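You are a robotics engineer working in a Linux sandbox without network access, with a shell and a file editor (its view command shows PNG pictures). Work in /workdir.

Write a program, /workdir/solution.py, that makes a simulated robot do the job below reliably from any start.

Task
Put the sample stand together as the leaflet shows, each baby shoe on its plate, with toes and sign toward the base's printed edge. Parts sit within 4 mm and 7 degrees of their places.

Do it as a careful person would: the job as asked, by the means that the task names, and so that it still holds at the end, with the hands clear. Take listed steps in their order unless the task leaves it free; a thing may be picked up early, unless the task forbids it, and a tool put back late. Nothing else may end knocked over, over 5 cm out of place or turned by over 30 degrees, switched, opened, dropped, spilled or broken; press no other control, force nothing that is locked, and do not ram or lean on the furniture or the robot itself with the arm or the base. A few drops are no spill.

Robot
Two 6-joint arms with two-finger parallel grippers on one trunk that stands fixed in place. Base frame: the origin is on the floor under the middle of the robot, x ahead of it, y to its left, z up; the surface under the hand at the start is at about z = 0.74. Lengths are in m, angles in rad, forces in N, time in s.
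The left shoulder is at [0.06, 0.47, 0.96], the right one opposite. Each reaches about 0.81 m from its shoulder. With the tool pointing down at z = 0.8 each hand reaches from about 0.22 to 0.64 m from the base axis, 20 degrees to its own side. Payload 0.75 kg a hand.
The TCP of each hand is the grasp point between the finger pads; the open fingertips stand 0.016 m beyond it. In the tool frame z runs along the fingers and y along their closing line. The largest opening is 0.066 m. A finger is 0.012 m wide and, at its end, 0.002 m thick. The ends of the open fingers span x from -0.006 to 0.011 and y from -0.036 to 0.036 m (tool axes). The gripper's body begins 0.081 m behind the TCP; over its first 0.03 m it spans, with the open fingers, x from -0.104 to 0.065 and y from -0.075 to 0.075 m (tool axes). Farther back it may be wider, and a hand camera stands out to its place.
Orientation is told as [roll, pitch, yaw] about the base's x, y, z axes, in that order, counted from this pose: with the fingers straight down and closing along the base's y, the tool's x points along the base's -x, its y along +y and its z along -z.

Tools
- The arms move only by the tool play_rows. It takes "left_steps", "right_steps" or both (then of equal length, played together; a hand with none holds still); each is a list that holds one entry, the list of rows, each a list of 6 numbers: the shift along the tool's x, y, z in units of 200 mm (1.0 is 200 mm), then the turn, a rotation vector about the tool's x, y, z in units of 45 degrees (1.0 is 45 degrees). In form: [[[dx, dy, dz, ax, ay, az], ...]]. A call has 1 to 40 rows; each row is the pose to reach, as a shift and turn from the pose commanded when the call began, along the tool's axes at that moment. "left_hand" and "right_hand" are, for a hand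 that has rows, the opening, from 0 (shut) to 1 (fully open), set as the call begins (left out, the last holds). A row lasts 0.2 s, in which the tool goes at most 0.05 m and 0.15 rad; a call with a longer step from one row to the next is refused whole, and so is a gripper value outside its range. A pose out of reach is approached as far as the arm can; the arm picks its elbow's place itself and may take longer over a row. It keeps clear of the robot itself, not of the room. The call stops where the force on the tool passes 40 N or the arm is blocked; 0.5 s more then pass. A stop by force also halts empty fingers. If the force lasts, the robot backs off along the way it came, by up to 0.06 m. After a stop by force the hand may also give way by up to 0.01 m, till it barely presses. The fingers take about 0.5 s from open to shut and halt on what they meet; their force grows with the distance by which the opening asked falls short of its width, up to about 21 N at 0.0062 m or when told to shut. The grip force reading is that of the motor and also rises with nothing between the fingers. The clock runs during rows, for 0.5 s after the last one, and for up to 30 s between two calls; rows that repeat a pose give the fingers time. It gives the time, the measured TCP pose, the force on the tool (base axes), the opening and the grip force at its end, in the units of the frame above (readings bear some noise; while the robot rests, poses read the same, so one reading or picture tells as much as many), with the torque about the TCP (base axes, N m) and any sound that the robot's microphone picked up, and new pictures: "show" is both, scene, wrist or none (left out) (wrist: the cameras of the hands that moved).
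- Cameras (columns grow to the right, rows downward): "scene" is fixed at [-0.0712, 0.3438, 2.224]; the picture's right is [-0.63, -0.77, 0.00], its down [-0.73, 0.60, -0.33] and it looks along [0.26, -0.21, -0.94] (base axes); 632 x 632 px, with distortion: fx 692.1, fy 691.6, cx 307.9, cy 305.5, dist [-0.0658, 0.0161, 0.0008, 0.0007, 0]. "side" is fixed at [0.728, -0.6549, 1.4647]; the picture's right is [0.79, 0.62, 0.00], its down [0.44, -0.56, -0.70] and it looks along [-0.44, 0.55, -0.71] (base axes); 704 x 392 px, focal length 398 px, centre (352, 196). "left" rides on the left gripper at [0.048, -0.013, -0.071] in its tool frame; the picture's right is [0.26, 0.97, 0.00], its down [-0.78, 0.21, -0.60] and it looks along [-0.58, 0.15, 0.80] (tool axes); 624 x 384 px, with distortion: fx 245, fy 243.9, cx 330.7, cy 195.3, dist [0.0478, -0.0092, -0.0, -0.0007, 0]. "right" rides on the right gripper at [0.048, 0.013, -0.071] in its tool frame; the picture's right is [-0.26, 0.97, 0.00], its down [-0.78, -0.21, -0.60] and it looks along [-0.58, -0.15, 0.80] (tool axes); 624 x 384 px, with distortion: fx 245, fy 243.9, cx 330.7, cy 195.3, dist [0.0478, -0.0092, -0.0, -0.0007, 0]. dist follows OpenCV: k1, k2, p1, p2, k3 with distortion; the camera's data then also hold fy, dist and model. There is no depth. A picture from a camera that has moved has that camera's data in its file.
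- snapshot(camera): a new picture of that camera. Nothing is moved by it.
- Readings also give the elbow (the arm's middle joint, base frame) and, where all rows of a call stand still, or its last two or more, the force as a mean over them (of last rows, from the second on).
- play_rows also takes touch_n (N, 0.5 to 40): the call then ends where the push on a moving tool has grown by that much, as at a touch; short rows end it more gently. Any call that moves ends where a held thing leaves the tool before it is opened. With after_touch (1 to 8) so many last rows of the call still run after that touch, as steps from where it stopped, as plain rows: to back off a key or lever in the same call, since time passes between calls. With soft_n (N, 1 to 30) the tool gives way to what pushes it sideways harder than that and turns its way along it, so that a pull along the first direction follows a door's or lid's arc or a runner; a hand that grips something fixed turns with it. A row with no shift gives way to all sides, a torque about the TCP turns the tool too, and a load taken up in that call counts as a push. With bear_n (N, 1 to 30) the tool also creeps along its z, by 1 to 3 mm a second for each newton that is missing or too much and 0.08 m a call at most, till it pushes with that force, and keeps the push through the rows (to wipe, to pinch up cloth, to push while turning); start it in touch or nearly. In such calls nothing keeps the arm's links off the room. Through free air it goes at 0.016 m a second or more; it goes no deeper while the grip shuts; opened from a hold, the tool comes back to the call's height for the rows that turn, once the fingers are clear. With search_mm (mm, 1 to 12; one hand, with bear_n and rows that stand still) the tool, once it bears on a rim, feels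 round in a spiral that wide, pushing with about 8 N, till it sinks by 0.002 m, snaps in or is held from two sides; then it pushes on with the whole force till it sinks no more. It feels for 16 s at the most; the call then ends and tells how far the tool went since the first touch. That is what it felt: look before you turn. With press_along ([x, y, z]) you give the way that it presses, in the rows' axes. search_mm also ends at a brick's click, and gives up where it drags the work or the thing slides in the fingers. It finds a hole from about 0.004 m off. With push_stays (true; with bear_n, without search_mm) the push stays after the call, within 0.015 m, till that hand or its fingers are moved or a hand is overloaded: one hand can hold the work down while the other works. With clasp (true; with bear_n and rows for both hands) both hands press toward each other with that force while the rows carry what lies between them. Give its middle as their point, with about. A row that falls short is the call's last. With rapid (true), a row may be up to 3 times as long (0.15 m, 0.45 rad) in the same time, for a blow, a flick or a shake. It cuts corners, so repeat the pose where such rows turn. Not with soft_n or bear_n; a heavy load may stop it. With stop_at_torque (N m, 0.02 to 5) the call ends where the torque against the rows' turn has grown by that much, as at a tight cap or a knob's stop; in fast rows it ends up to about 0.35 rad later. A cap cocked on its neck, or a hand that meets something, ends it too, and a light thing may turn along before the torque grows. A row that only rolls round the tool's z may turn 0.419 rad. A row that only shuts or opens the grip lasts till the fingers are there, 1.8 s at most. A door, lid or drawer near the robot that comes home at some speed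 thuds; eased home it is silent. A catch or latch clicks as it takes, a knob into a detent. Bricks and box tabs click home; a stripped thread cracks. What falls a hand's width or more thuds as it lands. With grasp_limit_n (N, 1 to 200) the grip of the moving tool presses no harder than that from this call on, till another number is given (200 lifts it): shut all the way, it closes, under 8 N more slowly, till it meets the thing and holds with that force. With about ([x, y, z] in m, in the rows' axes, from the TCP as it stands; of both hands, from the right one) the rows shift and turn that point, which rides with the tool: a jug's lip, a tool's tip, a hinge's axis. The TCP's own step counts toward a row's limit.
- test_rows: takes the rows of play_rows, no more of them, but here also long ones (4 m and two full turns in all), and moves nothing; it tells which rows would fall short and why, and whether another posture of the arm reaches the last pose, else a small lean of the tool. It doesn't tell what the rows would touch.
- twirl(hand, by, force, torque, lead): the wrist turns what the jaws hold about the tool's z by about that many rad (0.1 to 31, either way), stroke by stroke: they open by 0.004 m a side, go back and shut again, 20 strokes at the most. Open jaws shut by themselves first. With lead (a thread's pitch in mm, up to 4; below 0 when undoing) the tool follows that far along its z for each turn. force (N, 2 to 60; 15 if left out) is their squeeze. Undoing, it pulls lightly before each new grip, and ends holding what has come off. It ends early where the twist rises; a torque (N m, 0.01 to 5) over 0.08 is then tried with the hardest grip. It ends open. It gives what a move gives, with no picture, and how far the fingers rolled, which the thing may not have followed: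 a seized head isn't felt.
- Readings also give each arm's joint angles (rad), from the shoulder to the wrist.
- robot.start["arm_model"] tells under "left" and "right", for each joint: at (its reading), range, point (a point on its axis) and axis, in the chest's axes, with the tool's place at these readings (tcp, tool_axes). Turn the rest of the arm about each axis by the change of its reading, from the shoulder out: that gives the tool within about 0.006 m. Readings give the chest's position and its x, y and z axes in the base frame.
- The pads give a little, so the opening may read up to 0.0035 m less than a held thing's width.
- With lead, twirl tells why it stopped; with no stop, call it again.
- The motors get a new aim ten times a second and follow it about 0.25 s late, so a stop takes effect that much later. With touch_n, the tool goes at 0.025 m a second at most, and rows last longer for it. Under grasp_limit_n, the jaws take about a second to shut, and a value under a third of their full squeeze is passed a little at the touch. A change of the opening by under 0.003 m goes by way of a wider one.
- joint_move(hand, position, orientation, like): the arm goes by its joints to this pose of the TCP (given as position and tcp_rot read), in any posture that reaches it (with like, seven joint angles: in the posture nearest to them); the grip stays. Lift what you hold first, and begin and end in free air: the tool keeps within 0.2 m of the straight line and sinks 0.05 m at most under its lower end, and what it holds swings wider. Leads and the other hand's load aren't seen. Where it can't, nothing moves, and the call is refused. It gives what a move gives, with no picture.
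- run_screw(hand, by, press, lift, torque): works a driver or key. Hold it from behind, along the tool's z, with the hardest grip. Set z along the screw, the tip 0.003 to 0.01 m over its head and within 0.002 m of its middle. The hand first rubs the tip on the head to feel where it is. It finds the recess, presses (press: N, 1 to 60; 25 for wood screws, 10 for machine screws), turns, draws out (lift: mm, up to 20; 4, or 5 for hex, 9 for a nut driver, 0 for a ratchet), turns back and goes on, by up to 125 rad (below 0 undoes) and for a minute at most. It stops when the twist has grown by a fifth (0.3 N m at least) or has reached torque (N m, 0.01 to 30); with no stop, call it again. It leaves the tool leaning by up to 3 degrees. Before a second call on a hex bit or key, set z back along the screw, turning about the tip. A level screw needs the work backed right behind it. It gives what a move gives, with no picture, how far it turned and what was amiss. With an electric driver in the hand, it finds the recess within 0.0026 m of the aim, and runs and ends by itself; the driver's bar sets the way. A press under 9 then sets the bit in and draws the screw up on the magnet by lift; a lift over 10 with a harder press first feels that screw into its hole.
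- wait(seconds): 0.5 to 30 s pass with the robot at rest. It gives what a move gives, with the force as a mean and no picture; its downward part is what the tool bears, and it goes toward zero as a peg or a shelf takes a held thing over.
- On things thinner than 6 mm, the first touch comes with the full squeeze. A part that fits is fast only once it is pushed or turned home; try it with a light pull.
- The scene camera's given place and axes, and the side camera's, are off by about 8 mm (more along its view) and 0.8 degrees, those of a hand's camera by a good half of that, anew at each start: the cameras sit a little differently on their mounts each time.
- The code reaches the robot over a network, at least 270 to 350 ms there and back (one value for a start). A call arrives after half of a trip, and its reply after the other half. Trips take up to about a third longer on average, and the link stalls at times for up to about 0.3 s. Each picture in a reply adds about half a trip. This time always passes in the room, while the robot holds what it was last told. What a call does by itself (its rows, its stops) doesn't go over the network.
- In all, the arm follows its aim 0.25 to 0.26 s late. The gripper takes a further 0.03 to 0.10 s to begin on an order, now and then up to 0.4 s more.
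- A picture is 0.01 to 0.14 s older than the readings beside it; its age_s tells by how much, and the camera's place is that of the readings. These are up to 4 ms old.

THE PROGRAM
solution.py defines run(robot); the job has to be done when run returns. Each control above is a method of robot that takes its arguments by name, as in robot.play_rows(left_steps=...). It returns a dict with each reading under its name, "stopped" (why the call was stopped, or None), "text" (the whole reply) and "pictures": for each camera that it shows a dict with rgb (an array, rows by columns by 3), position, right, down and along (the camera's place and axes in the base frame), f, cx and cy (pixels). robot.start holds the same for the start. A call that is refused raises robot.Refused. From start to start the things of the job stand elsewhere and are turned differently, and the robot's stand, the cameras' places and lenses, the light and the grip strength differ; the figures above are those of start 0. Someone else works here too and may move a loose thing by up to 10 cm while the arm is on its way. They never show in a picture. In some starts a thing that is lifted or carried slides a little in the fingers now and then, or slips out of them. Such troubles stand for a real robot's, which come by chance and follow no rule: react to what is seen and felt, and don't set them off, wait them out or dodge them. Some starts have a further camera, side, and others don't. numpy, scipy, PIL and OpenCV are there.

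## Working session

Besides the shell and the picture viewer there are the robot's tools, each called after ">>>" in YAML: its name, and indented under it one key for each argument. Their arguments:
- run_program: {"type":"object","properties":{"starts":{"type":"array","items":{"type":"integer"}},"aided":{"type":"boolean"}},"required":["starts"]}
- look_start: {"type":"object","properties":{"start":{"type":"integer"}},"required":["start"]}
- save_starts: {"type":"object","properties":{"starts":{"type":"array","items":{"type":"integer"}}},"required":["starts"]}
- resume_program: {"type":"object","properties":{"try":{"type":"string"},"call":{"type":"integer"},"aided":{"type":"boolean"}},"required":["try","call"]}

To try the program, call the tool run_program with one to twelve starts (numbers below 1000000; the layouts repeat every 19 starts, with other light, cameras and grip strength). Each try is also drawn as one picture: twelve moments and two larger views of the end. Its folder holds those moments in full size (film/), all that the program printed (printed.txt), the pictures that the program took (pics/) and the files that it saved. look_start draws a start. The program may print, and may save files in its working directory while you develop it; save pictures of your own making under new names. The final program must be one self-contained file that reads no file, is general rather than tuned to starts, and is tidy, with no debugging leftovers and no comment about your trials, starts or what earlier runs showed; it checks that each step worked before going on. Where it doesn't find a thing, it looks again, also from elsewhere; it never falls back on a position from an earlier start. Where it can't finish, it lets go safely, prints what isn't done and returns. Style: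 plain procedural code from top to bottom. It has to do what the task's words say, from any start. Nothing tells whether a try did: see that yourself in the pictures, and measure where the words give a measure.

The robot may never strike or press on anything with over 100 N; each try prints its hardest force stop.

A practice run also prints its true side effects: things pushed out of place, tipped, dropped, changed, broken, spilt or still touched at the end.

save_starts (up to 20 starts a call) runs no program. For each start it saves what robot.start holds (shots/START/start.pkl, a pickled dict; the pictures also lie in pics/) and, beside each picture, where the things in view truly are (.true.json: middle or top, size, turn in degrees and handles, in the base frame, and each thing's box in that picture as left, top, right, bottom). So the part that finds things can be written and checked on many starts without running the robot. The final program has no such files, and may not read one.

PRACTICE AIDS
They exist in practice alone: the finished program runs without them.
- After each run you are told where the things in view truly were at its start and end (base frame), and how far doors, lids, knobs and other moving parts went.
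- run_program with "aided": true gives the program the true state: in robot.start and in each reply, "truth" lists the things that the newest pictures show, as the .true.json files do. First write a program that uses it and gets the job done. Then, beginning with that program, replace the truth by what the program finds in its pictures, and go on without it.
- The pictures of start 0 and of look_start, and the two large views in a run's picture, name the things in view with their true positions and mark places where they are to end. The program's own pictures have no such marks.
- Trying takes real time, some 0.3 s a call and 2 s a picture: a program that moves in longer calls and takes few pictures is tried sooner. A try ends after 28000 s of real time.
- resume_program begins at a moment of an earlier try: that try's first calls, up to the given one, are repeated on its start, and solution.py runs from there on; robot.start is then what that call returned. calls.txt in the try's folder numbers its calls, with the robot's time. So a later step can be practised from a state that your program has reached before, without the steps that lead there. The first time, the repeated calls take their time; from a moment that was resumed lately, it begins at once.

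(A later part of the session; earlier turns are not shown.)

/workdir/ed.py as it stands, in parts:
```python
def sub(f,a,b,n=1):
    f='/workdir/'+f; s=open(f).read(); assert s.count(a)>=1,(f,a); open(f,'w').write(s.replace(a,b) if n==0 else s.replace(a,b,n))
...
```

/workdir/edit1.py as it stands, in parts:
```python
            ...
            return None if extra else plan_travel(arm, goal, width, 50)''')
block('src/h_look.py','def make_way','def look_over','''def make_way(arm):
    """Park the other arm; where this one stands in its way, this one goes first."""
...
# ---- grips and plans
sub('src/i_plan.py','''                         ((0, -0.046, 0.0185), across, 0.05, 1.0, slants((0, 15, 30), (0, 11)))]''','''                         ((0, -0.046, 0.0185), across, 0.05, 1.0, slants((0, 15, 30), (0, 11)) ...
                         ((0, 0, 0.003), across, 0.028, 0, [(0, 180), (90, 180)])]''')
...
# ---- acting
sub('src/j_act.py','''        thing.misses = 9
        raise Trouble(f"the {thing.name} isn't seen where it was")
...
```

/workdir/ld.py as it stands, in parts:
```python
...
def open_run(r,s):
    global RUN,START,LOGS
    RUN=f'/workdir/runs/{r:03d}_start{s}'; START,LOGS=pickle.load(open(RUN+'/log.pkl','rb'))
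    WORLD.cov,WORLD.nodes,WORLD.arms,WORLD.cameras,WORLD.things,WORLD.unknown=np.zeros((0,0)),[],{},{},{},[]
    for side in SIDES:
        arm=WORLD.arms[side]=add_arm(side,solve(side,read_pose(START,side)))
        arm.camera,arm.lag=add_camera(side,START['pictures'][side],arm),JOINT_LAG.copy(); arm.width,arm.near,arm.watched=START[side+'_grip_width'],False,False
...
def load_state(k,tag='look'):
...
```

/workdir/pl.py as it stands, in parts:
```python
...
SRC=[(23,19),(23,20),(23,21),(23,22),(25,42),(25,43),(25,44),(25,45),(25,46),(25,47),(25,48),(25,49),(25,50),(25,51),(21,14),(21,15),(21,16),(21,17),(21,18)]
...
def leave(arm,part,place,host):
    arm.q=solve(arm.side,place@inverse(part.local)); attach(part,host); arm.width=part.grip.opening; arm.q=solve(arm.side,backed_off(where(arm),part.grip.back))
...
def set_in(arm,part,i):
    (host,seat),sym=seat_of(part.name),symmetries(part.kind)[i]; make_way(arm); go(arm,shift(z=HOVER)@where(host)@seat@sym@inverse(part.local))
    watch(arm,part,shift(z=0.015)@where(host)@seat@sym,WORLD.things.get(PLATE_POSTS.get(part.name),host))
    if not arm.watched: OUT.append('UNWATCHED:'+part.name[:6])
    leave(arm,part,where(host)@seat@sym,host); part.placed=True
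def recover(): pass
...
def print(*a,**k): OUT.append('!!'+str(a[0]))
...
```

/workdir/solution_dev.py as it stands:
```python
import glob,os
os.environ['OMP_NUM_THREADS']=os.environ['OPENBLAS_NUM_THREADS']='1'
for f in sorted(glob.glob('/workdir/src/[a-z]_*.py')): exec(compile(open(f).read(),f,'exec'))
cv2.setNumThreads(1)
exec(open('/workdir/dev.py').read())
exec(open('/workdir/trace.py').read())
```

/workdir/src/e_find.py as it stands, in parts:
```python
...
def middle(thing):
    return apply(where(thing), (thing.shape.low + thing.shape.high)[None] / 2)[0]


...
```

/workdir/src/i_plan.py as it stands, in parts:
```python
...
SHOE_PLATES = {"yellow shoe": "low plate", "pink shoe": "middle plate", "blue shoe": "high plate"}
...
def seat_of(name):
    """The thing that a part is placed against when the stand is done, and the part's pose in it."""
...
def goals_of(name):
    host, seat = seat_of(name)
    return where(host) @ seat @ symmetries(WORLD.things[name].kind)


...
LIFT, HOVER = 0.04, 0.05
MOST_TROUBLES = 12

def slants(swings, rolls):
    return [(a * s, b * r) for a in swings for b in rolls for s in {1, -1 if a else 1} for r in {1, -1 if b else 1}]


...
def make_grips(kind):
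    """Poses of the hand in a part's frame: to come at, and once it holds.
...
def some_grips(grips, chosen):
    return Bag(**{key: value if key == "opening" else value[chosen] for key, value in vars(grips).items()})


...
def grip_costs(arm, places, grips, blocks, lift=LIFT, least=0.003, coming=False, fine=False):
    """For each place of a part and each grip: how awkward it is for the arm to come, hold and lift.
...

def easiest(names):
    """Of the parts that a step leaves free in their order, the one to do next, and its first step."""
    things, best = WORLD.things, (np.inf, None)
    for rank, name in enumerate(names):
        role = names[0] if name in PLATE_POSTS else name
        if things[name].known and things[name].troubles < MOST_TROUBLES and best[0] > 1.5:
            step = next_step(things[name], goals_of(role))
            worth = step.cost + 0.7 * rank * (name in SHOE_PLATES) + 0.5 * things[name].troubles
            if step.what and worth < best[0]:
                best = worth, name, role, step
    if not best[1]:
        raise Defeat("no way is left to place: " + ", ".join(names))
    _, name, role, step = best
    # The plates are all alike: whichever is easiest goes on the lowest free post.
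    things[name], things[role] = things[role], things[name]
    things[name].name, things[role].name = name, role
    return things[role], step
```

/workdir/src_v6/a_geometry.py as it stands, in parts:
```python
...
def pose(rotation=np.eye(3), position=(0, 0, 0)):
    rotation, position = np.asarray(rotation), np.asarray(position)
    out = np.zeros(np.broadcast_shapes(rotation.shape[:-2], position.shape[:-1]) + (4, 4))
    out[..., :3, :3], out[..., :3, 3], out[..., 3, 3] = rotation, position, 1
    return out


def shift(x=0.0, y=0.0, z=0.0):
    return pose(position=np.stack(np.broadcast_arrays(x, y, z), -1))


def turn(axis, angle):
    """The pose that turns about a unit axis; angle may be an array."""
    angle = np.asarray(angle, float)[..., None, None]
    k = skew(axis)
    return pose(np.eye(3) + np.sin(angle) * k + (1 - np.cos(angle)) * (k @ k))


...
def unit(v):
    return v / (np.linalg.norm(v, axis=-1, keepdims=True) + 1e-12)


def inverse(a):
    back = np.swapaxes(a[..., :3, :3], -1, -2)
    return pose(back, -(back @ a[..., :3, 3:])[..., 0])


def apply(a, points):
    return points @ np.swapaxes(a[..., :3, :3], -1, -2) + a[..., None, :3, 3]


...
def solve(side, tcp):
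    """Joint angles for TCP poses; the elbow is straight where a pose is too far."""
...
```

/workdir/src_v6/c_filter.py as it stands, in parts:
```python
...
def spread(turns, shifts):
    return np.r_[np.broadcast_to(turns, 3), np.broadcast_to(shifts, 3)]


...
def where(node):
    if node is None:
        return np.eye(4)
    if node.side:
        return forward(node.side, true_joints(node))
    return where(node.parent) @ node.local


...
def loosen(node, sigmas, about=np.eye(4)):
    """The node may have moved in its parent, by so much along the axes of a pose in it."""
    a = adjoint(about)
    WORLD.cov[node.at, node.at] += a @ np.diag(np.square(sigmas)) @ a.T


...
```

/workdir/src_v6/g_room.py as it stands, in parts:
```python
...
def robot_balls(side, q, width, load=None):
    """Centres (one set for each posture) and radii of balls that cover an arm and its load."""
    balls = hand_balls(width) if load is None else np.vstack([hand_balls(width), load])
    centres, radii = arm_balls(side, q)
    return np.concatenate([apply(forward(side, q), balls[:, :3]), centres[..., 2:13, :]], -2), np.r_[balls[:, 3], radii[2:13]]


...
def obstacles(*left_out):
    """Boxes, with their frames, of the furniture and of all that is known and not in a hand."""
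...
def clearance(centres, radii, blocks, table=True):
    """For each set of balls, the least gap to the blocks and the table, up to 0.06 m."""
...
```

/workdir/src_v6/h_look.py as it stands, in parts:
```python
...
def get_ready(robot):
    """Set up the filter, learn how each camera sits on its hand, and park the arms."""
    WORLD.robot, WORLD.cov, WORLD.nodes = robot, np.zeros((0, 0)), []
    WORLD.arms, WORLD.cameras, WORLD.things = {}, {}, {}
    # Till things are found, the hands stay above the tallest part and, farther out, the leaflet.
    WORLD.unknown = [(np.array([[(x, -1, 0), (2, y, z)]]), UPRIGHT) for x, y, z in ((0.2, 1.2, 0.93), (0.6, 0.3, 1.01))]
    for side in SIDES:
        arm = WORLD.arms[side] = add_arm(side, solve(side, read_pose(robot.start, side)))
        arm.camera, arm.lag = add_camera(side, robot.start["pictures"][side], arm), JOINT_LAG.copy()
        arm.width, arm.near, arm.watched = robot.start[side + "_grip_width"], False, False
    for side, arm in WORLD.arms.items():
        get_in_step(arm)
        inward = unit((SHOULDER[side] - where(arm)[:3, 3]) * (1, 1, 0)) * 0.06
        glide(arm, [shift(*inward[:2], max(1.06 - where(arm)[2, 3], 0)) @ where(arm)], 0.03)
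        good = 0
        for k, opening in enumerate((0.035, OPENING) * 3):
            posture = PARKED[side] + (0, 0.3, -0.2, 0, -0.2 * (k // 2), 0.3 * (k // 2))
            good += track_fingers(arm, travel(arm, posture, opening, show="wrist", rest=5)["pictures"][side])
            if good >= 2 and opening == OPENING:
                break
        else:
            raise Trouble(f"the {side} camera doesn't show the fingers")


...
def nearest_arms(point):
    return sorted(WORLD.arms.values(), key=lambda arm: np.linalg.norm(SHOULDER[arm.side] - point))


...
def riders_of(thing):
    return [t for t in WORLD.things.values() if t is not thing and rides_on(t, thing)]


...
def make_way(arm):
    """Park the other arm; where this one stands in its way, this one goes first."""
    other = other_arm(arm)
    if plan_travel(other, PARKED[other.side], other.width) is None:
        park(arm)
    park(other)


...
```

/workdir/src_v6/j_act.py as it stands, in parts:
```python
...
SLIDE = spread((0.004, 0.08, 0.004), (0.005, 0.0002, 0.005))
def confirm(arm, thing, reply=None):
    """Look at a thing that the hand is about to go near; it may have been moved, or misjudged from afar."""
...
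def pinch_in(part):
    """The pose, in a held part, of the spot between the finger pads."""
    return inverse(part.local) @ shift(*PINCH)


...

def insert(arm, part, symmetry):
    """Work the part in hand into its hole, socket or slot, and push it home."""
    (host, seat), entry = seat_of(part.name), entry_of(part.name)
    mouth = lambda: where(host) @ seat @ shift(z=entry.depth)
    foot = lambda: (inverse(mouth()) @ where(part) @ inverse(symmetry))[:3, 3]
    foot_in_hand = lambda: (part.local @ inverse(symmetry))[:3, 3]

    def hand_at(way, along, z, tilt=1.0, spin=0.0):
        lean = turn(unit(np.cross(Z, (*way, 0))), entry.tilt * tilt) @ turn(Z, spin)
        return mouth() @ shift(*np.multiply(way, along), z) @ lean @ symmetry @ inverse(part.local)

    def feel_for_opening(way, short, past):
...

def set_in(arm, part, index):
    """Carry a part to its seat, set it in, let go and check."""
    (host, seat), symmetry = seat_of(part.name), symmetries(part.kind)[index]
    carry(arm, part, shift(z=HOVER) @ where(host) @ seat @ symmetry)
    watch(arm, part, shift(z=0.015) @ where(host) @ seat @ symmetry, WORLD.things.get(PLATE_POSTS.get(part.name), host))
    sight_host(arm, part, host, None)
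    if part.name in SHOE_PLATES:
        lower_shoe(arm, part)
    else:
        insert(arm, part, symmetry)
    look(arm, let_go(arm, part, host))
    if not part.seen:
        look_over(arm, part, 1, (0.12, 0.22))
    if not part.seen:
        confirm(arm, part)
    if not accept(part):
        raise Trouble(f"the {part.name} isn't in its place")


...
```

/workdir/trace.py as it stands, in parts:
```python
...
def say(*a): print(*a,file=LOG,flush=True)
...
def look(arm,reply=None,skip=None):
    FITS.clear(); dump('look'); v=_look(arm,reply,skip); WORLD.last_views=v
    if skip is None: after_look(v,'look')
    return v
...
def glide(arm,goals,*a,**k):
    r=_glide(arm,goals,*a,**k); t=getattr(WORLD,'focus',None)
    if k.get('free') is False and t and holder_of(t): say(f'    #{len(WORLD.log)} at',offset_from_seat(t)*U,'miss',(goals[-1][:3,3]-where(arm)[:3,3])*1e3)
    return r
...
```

```bash
cd /workdir; for d in runs/019* runs/02*_start*; do m=$(grep -h "stopped" $d/printed.txt | cut -c1-110 | sort | uniq -c | tr '\n' ';'); [ -n "$m" ] && echo "$(basename $d) $m $(grep -h -A1 '!!.*stopped' $d/trace.txt 2>/dev/null| grep -c .) $(grep -h -B12 '!!.*stopped' $d/trace.txt 2>/dev/null | grep '^#' | tail -1 | cut -c1-60)" | cut -c1-260; done; ls runs/025_start42 | grep -v '^o[0-9]'
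```

```text
019_start12       1 stopped: the pink shoe won't come to its place; 2 #826 recover pink shoe
019_start13       1 stopped: the blue shoe can't be found; 2 
019_start2       1 blue shoe: the left hand was stopped: stopped in row 11 (left hand): the force on the tool passed its limit at;      1 blue shoe: the left hand was stopped: stopped in row 5 (left hand): the force on the tool passed its limit at ;      1 blu
019_start4       1 middle plate: the left hand was stopped: stopped in row 9 (left hand): the held thing left the tool; the comma; 2 #286 set_in left hand middle plate 0
019_start6       1 stopped: the pink shoe won't come to its place; 2 #704 recover pink shoe
019_start8       1 yellow shoe: the left hand was stopped: stopped in row 10 (left hand): the force on the tool passed its limit ;      1 yellow shoe: the left hand was stopped: stopped in row 12 (left hand): the force on the tool passed its limit ;      3 yel
020_start10       1 middle plate: the left hand was stopped: stopped in row 34 (left hand): the force on the tool passed its limit;      1 stopped: the middle plate won't come to its place; 5 #630 recover middle plate
020_start7       1 stopped: the left hand can't reach; 2 #252 recover middle plate
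021_start15       1 low plate: the left hand was stopped: stopped in row 13 (left hand): the held thing left the tool; the command; 2 #162 pick left hand low plate grip (0,-12,16)p-10s0.0
021_start17       1 low plate: the left hand was stopped: stopped in row 11 (left hand): the held thing left the tool; the command; 2 #167 pick left hand low plate grip (0,-12,16)p0s0.0
022_start19       1 low plate: the left hand was stopped: stopped in row 11 (left hand): the held thing left the tool; the command;      1 stopped: the pink shoe can't be found; 5 #197 pick left hand low plate grip (0,-12,16)p0s0.0
022_start20       1 low plate: the left hand was stopped: stopped in row 16 (left hand): the held thing left the tool; the command;      1 stopped: the low plate won't come to its place; 5 #212 recover low plate
022_start21       1 stopped: the low plate won't come to its place; 2 #208 recover low plate
022_start22       1 stopped: the middle plate can't be found; 2 
022_start23       1 low plate: the left hand was stopped: stopped in row 13 (left hand): the held thing left the tool; the command; 2 #224 pick left hand low plate grip (0,-12,16)p40s0.0
022_start25       1 stopped: the blue shoe can't be found; 2 
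022_start27       1 stopped: the short post won't come to its place; 2 #356 recover short post
022_start28       1 stopped: the high plate won't come to its place; 2 #263 recover high plate
023_start19       1 the left hand was stopped: stopped in row 10 (left hand): the held thing left the tool; the commanded pose is ; 2 #386 set_in left hand pink shoe 0
023_start27       1 the left hand was stopped: stopped in row 10 (left hand): the held thing left the tool; the commanded pose is ; 2 #241 set_in left hand middle plate 0
calls.txt
film
film.png
log.pkl
pics
printed.txt
solution.py
st
trace.txt
```

```bash
cd /workdir; cat > fq.py <<'E'
exec(open('ld.py').read())
open_run(25,47); WORLD.things={}; arm=WORLD.arms['left']
def show(kind,tag,spots):
    global grip_spots
    grip_spots=lambda k:(OPENING,spots)
    try: g=make_grips(kind)
    except Exception as e: print(tag,'none'); return
    out=[]
    for yaw in range(-30,31,10):
        rs=np.arange(.55,.86,.005); P=shift(.06+rs,.47,TABLE)@turn(Z,np.radians(yaw))
        c=grip_costs(arm,P,g,obstacles(),LIFT,-.001,coming=True); ok=np.isfinite(c).any(1)
        out.append(f'{yaw}:{rs[ok].max()*1e3:.0f}' if ok.any() else f'{yaw}:-')
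    print(tag,len(g.cost),*out)
A=np.pi/2; G=grip_spots
show('plate','now',G('plate')[1]); 
for y,z,w,sw,ro in((-.046,.0185,.05,30,11),(-.046,.0185,.05,30,14),(-.05,.0185,.05,38,11),(-.054,.0185,.048,38,11),(-.054,.0185,.048,45,11),(-.054,.02,.048,30,16),(-.054,.021,.048,30,20),(-.056,.021,.046,15,24),(.05,.0165,.055,20,8),(.054,.0165,.052,30,8)):
    show('plate',(y,z,sw,ro),[((0,y,z),A,w,1,slants((sw,),(0,ro)))])
show('pink shoe','now',G('pink shoe')[1])
for y,z,w,sw,ro in((-.04,.032,.043,25,12),(-.04,.032,.043,25,20),(-.045,.032,.043,35,12),(-.045,.032,.043,35,20),(-.045,.036,.043,15,28),(.045,.02,.045,25,12)):
    show('pink shoe',(y,z,sw,ro),[((0,y,z),A,w,1,slants((sw,),(0,ro)))])
E
python3 fq.py
```

```text
now 637 -30:740 -20:715 -10:685 0:675 10:685 20:695 30:695
(-0.046, 0.0185, 30, 11) 44 -30:740 -20:715 -10:685 0:675 10:685 20:695 30:695
(-0.046, 0.0185, 30, 14) 60 -30:745 -20:720 -10:695 0:680 10:690 20:700 30:700
(-0.05, 0.0185, 38, 11) 2 -30:645 -20:665 -10:680 0:690 10:700 20:700 30:700
(-0.054, 0.0185, 38, 11) none
(-0.054, 0.0185, 45, 11) none
(-0.054, 0.02, 30, 16) 44 -30:750 -20:725 -10:695 0:685 10:695 20:700 30:700
(-0.054, 0.021, 30, 20) 44 -30:755 -20:730 -10:695 0:695 10:700 20:705 30:705
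(-0.056, 0.021, 15, 24) 98 -30:740 -20:720 -10:695 0:685 10:690 20:690 30:685
(0.05, 0.0165, 20, 8) none
(0.054, 0.0165, 30, 8) none
now 345 -30:720 -20:690 -10:665 0:655 10:660 20:665 30:670
(-0.04, 0.032, 25, 12) 44 -30:720 -20:685 -10:655 0:650 10:645 20:640 30:645
(-0.04, 0.032, 25, 20) 26 -30:720 -20:685 -10:655 0:630 10:635 20:640 30:645
(-0.045, 0.032, 35, 12) none
(-0.045, 0.032, 35, 20) none
(-0.045, 0.036, 15, 28) 34 -30:700 -20:665 -10:630 0:620 10:635 20:650 30:665
(0.045, 0.02, 25, 12) none
```

```bash
cd /workdir; cat > mg.py <<'E'
exec(open('pl.py').read().split("if __name__")[0]); print=_p
for run,s in sorted(SRC,key=lambda r:r[1]%19):
    open_run(run,s); K=int(re.search(r'#(\d+) FOUND',open(RUN+'/trace.txt').read())[1])
    load_state(min(k for k in (int(re.search(r'(\d+)look',f)[1]) for f in glob.glob(RUN+'/st/*look.pkl')) if k>K)); T=WORLD.things; arm=WORLD.arms['left']; o=''
    ds=np.arange(-.02,.12,.005); none=obstacles(*T.values())
    for n in sum(STEPS,[]):
        p=T[n]; g=WORLD.grips[p.kind]; P=where(p); u=unit((P[:3,3]-SHOULDER['left'])*(1,1,0))
        def margin(P,u,g,**k):
            ok=np.isfinite(grip_costs(arm,pose(position=ds[:,None]*u)@P,g,none,LIFT,-.001,**k)).any(1); return ds[ok].max()*1e3 if ok.any() else -99
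        m=margin(P,u,g,coming=True)
        if m<60: o+=f" pick {n[:8]} r{np.hypot(*(P[:3,3]-SHOULDER['left'])[:2])*1e3:.0f} m{m:.0f}/{margin(P,u,some_grips(g,g.slant==0),coming=True):.0f};"
        if p.kind=='plate':
            S=goals_of(n)[0]; m=margin(S,unit((S[:3,3]-SHOULDER['left'])*(1,1,0)),some_grips(g,(g.slant==0)&(g.cost<2.5)))
            if m<45: o+=f" SEAT {n[:4]} m{m:.0f};"
    print(s%19,o,flush=True)
E
python3 mg.py
```

```text
0  pick yellow s r726 m-99/-99; pick pink sho r889 m-99/-99; pick blue sho r604 m50/-5; pick sign r740 m20/-99;
1  pick pink sho r851 m-99/-99; pick blue sho r630 m55/55; pick sign r731 m-99/-99;
2  pick yellow s r615 m55/35; pick pink sho r670 m-10/-99;
3  pick yellow s r663 m40/-20; pick pink sho r808 m-99/-99; pick sign r769 m-99/-99;
4  SEAT low  m5; pick pink sho r792 m-10/-15; pick sign r774 m30/-10;
5  pick yellow s r667 m-99/-99; pick pink sho r874 m-99/-99; pick sign r734 m35/-99;
6  pick yellow s r696 m-99/-99; pick pink sho r831 m-99/-99; pick sign r780 m-99/-99;
7  pick yellow s r692 m-99/-99; pick pink sho r880 m-99/-99; pick sign r800 m15/-5;
8  pick short po r750 m0/-99; SEAT high m10; pick yellow s r691 m25/-99; pick pink sho r825 m-99/-99; pick sign r803 m5/-99;
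9  pick low plat r685 m40/-99; pick pink sho r838 m-99/-99; pick sign r710 m0/-99;
10  pick yellow s r682 m-99/-99; pick pink sho r880 m-99/-99; pick blue sho r662 m45/45; pick sign r798 m10/-20;
11  pick middle p r647 m45/-99; pick yellow s r643 m30/-99; pick pink sho r835 m-99/-99;
12  pick yellow s r668 m25/-99; pick pink sho r844 m-99/-99;
13  pick pink sho r838 m-99/-99; pick sign r682 m25/-99;
14  pick yellow s r782 m-99/-99; pick pink sho r929 m-99/-99; pick blue sho r650 m20/-10; pick sign r840 m-99/-99;
15  pick pink sho r740 m-5/-5;
16  pick yellow s r741 m-99/-99; pick pink sho r894 m-99/-99; pick blue sho r655 m0/-99; pick sign r748 m15/-99;
17  pick yellow s r675 m-20/-99; pick pink sho r890 m-99/-99; pick sign r759 m55/50;
18  pick short po r707 m45/5; pick sign pos r756 m25/20; pick pink sho r738 m-99/-99; pick sign r699 m40/-99;
```

```bash
cd /workdir; python3 - <<'E'
s=open('mg.py').read()
s=s.replace("p=T[n]; g=WORLD.grips[p.kind]; P=where(p); u=unit((P[:3,3]-SHOULDER['left'])*(1,1,0))","p=T[n]; g=WORLD.grips[p.kind]; P=where(p); arm=nearest_arms(middle(p))[0]; u=unit((P[:3,3]-SHOULDER[arm.side])*(1,1,0))")
s=s.replace("{n[:8]} r{np.hypot(*(P[:3,3]-SHOULDER['left'])[:2])*1e3:.0f}","{n[:8]} {arm.side[0]}{np.hypot(*(P[:3,3]-SHOULDER[arm.side])[:2])*1e3:.0f}").replace("if m<60","if m<40").replace("S=goals_of(n)[0];","S=goals_of(n)[0]; arm=WORLD.arms['left'];")
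open('mg.py','w').write(s)
E
python3 mg.py
```

```text
0 
1 
2 
3 
4  SEAT low  m5;
5 
6 
7 
8  pick short po l750 m0/-99; SEAT high m10; pick sign r684 m20/-99;
9 
10 
11 
12 
13 
14 
15 
16 
17  pick sign r648 m25/-99;
18  pick sign pos l756 m25/20;
```

View /workdir/runs/025_start46/film.png

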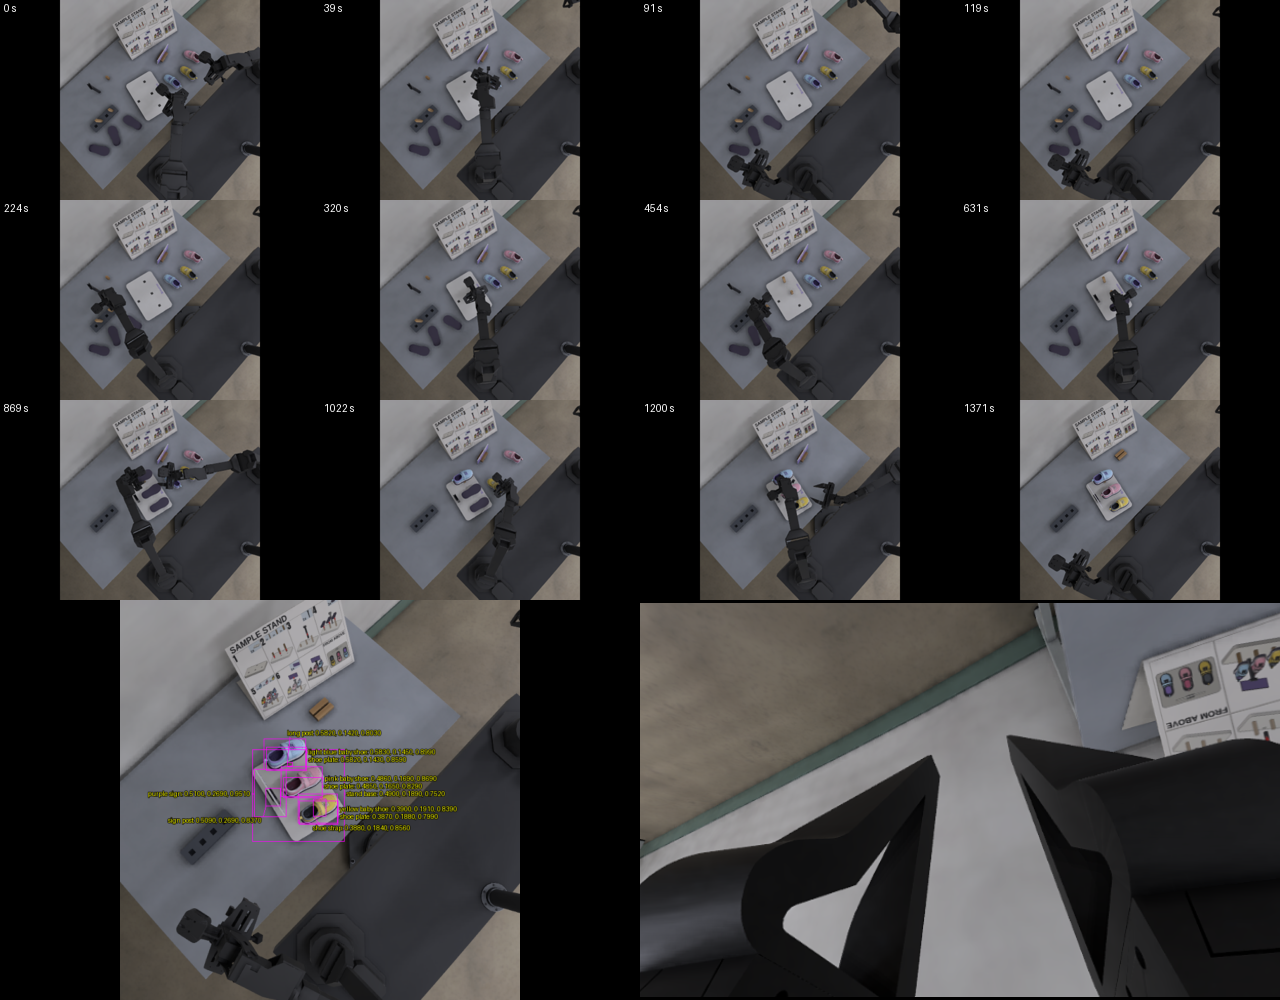

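```bash
cd /workdir; python3 - <<'E'
exec(open('ed.py').read())
sub('src/i_plan.py','''def easiest(names):''','''def worst_seat(move):
    """How awkward the worst seat of a plate or a shoe would be, were the base moved like this."""
    posts, worst = [(SHAPES[name].boxes, move @ goals_of(name)[0]) for name in HOLES], 0
    for shoe, plate in SHOE_PLATES.items():
        seats = move @ goals_of(plate)
        for kind, places in (("plate", seats), (shoe, seats @ seat_of(shoe)[1])):
            grips = some_grips(WORLD.grips[kind], WORLD.grips[kind].slant == 0)
            costs = [grip_costs(arm, places, grips, posts, HOVER, 0, fine=True) + grips.cost for arm in WORLD.arms.values()]
            worst = max(worst, np.min(costs))
    return worst


def base_move(arm, post):
    """A short, clear shift of the base that brings all seats within reach; None if none is needed or helps."""
    base, best = WORLD.things["base"], (worst_seat(UPRIGHT) - 1, None)
    if best[0] < HARD_SEAT:
        return None
    blocks = obstacles(post, base, *riders_of(base))
    rim = apply(where(base), base.shape.edges[:, :3] - 0.01 * Z)
    for length, heading in product((0.02, 0.03, 0.04), np.radians(range(90, 271, 20))):
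        move = shift(length * np.cos(heading), length * np.sin(heading))
        hand = robot_balls(arm.side, solve(arm.side, move @ where(arm)), OPENING)
        if min(clearance(apply(move, rim), 0, blocks, table=False), clearance(*hand, blocks)) > 0.008:
            best = min(best, (worst_seat(move) + 30 * length, move), key=lambda choice: choice[0])
    return best[1]


def easiest(names):''')
sub('src/i_plan.py','MOST_TROUBLES = 12','MOST_TROUBLES, HARD_SEAT = 12, 6')
sub('src/j_act.py','''def set_in(arm, part, index):''','''def draw_base_near(arm, post):
    """Where a seat is out of reach, slide the base a little, once, by the post that is still in hand."""
    base, move = WORLD.things["base"], None if WORLD.base_drawn else base_move(arm, post)
    if move is not None:
        make_way(arm)
        start, WORLD.base_drawn = where(arm), True
        reply = glide(arm, [move @ start], 0.002, free=False, show="wrist")
        base.local = shift(*(where(arm) - start)[:2, 3]) @ base.local
        loosen(base, spread((0, 0, 0.05), (0.003, 0.003, 0)), shift(*HOLES[post.name]))
        loosen(post, SLIDE, pinch_in(post))
        confirm(arm, base, reply)


def set_in(arm, part, index):''')
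sub('src/j_act.py','''        insert(arm, part, symmetry)
''','''        insert(arm, part, symmetry)
    if part.name == "medium post":
        draw_base_near(arm, part)
''')
sub('src/h_look.py','WORLD.arms, WORLD.cameras, WORLD.things = {}, {}, {}','WORLD.arms, WORLD.cameras, WORLD.things, WORLD.base_drawn = {}, {}, {}, False')
sub('pl.py',"    leave(arm,part,where(host)@seat@sym,host); part.placed=True","""    if part.name=='medium post':
        arm.q=solve(arm.side,where(host)@seat@sym@inverse(part.local)); m=base_move(arm,part); OUT.append(f'worst={worst_seat(UPRIGHT):.1f}')
        if m is not None: OUT.append(f'DRAW{m[:2,3]*1e3}->{worst_seat(m):.1f}'); host.local=m@host.local
    leave(arm,part,where(host)@seat@sym,host); part.placed=True""")
E
cat > mg2.py <<'E'
exec(open('pl.py').read().split("if __name__")[0]); print=_p; o=''
for run,s in sorted(SRC,key=lambda r:r[1]%19):
    open_run(run,s); K=int(re.search(r'#(\d+) FOUND',open(RUN+'/trace.txt').read())[1])
    load_state(min(k for k in (int(re.search(r'(\d+)look',f)[1]) for f in glob.glob(RUN+'/st/*look.pkl')) if k>K)); t0=time.time()
    o+=f'{s%19}:{worst_seat(UPRIGHT):.1f} '
print(o,time.time()-t0)
E
(python3 pl.py = 4 13 26 > a1.txt & python3 mg2.py; python3 pl.py = 38 42 > a2.txt; wait); cat a1.txt a2.txt | cut -c1-400
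```

```text
0:0.0 1:0.0 2:0.1 3:0.0 4:1.9 5:0.0 6:0.1 7:1.4 8:1.6 9:0.0 10:0.0 11:0.0 12:0.1 13:0.0 14:0.4 15:0.0 16:0.0 17:0.0 18:0.0  0.037062883377075195
4 (0.54,0.21,174) ok worst=inf DRAW[-39.4   6.9]->0.3 put:yellow put:pink s pass:sign 24s
13 (0.54,0.12,10) ok worst=4.0 seat:middle=5 put:high p put:pink s put:yellow put:blue s pass:sign 39s
26 (0.49,0.06,91) ok worst=4.0 put:middle put:high p put:pink s put:blue s 38s
38 (0.49,0.15,161) ok worst=inf DRAW[-34.6  20. ]->0.4 put:yellow put:pink s pass:sign 29s
42 (0.54,0.18,166) ok worst=inf DRAW[-39.4   6.9]->3.1 put:long p put:pink s pass:sign 36s
```

```bash
cd /workdir; python3 - <<'E'
exec(open('ed.py').read())
sub('src/i_plan.py','MOST_TROUBLES, HARD_SEAT = 12, 6','MOST_TROUBLES, HARD_SEAT = 12, 2.5')
s=open('trace.py').read()
s+='''
ME=int(os.getcwd().split('start')[-1]) if 'start' in os.getcwd() else -1
if ME in (53,54,55,61,65):
    _ws=worst_seat
    def worst_seat(m): return _ws(m)+20-400*np.linalg.norm(m[:3,3])
if ME in (52,54,56):
    _gs=grip_spots
    def grip_spots(kind):
        o,sp=_gs(kind)
        return o,[(*s[:3],0 if s[0][1]>.03 else s[3]+6,s[4]) for s in sp] if kind=='plate' else sp
_bm=base_move
def base_move(arm,post):
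    m=_bm(arm,post); say('!! base move',None if m is None else m[:2,3]*1e3,where(WORLD.things['base'])[:2,3]*1e3) if m is not None or ME in(53,54,55,61,65) else 0; return m
'''
open('trace.py','w').write(s)
E
cp solution_dev.py solution.py
```

```text
(no output)
```

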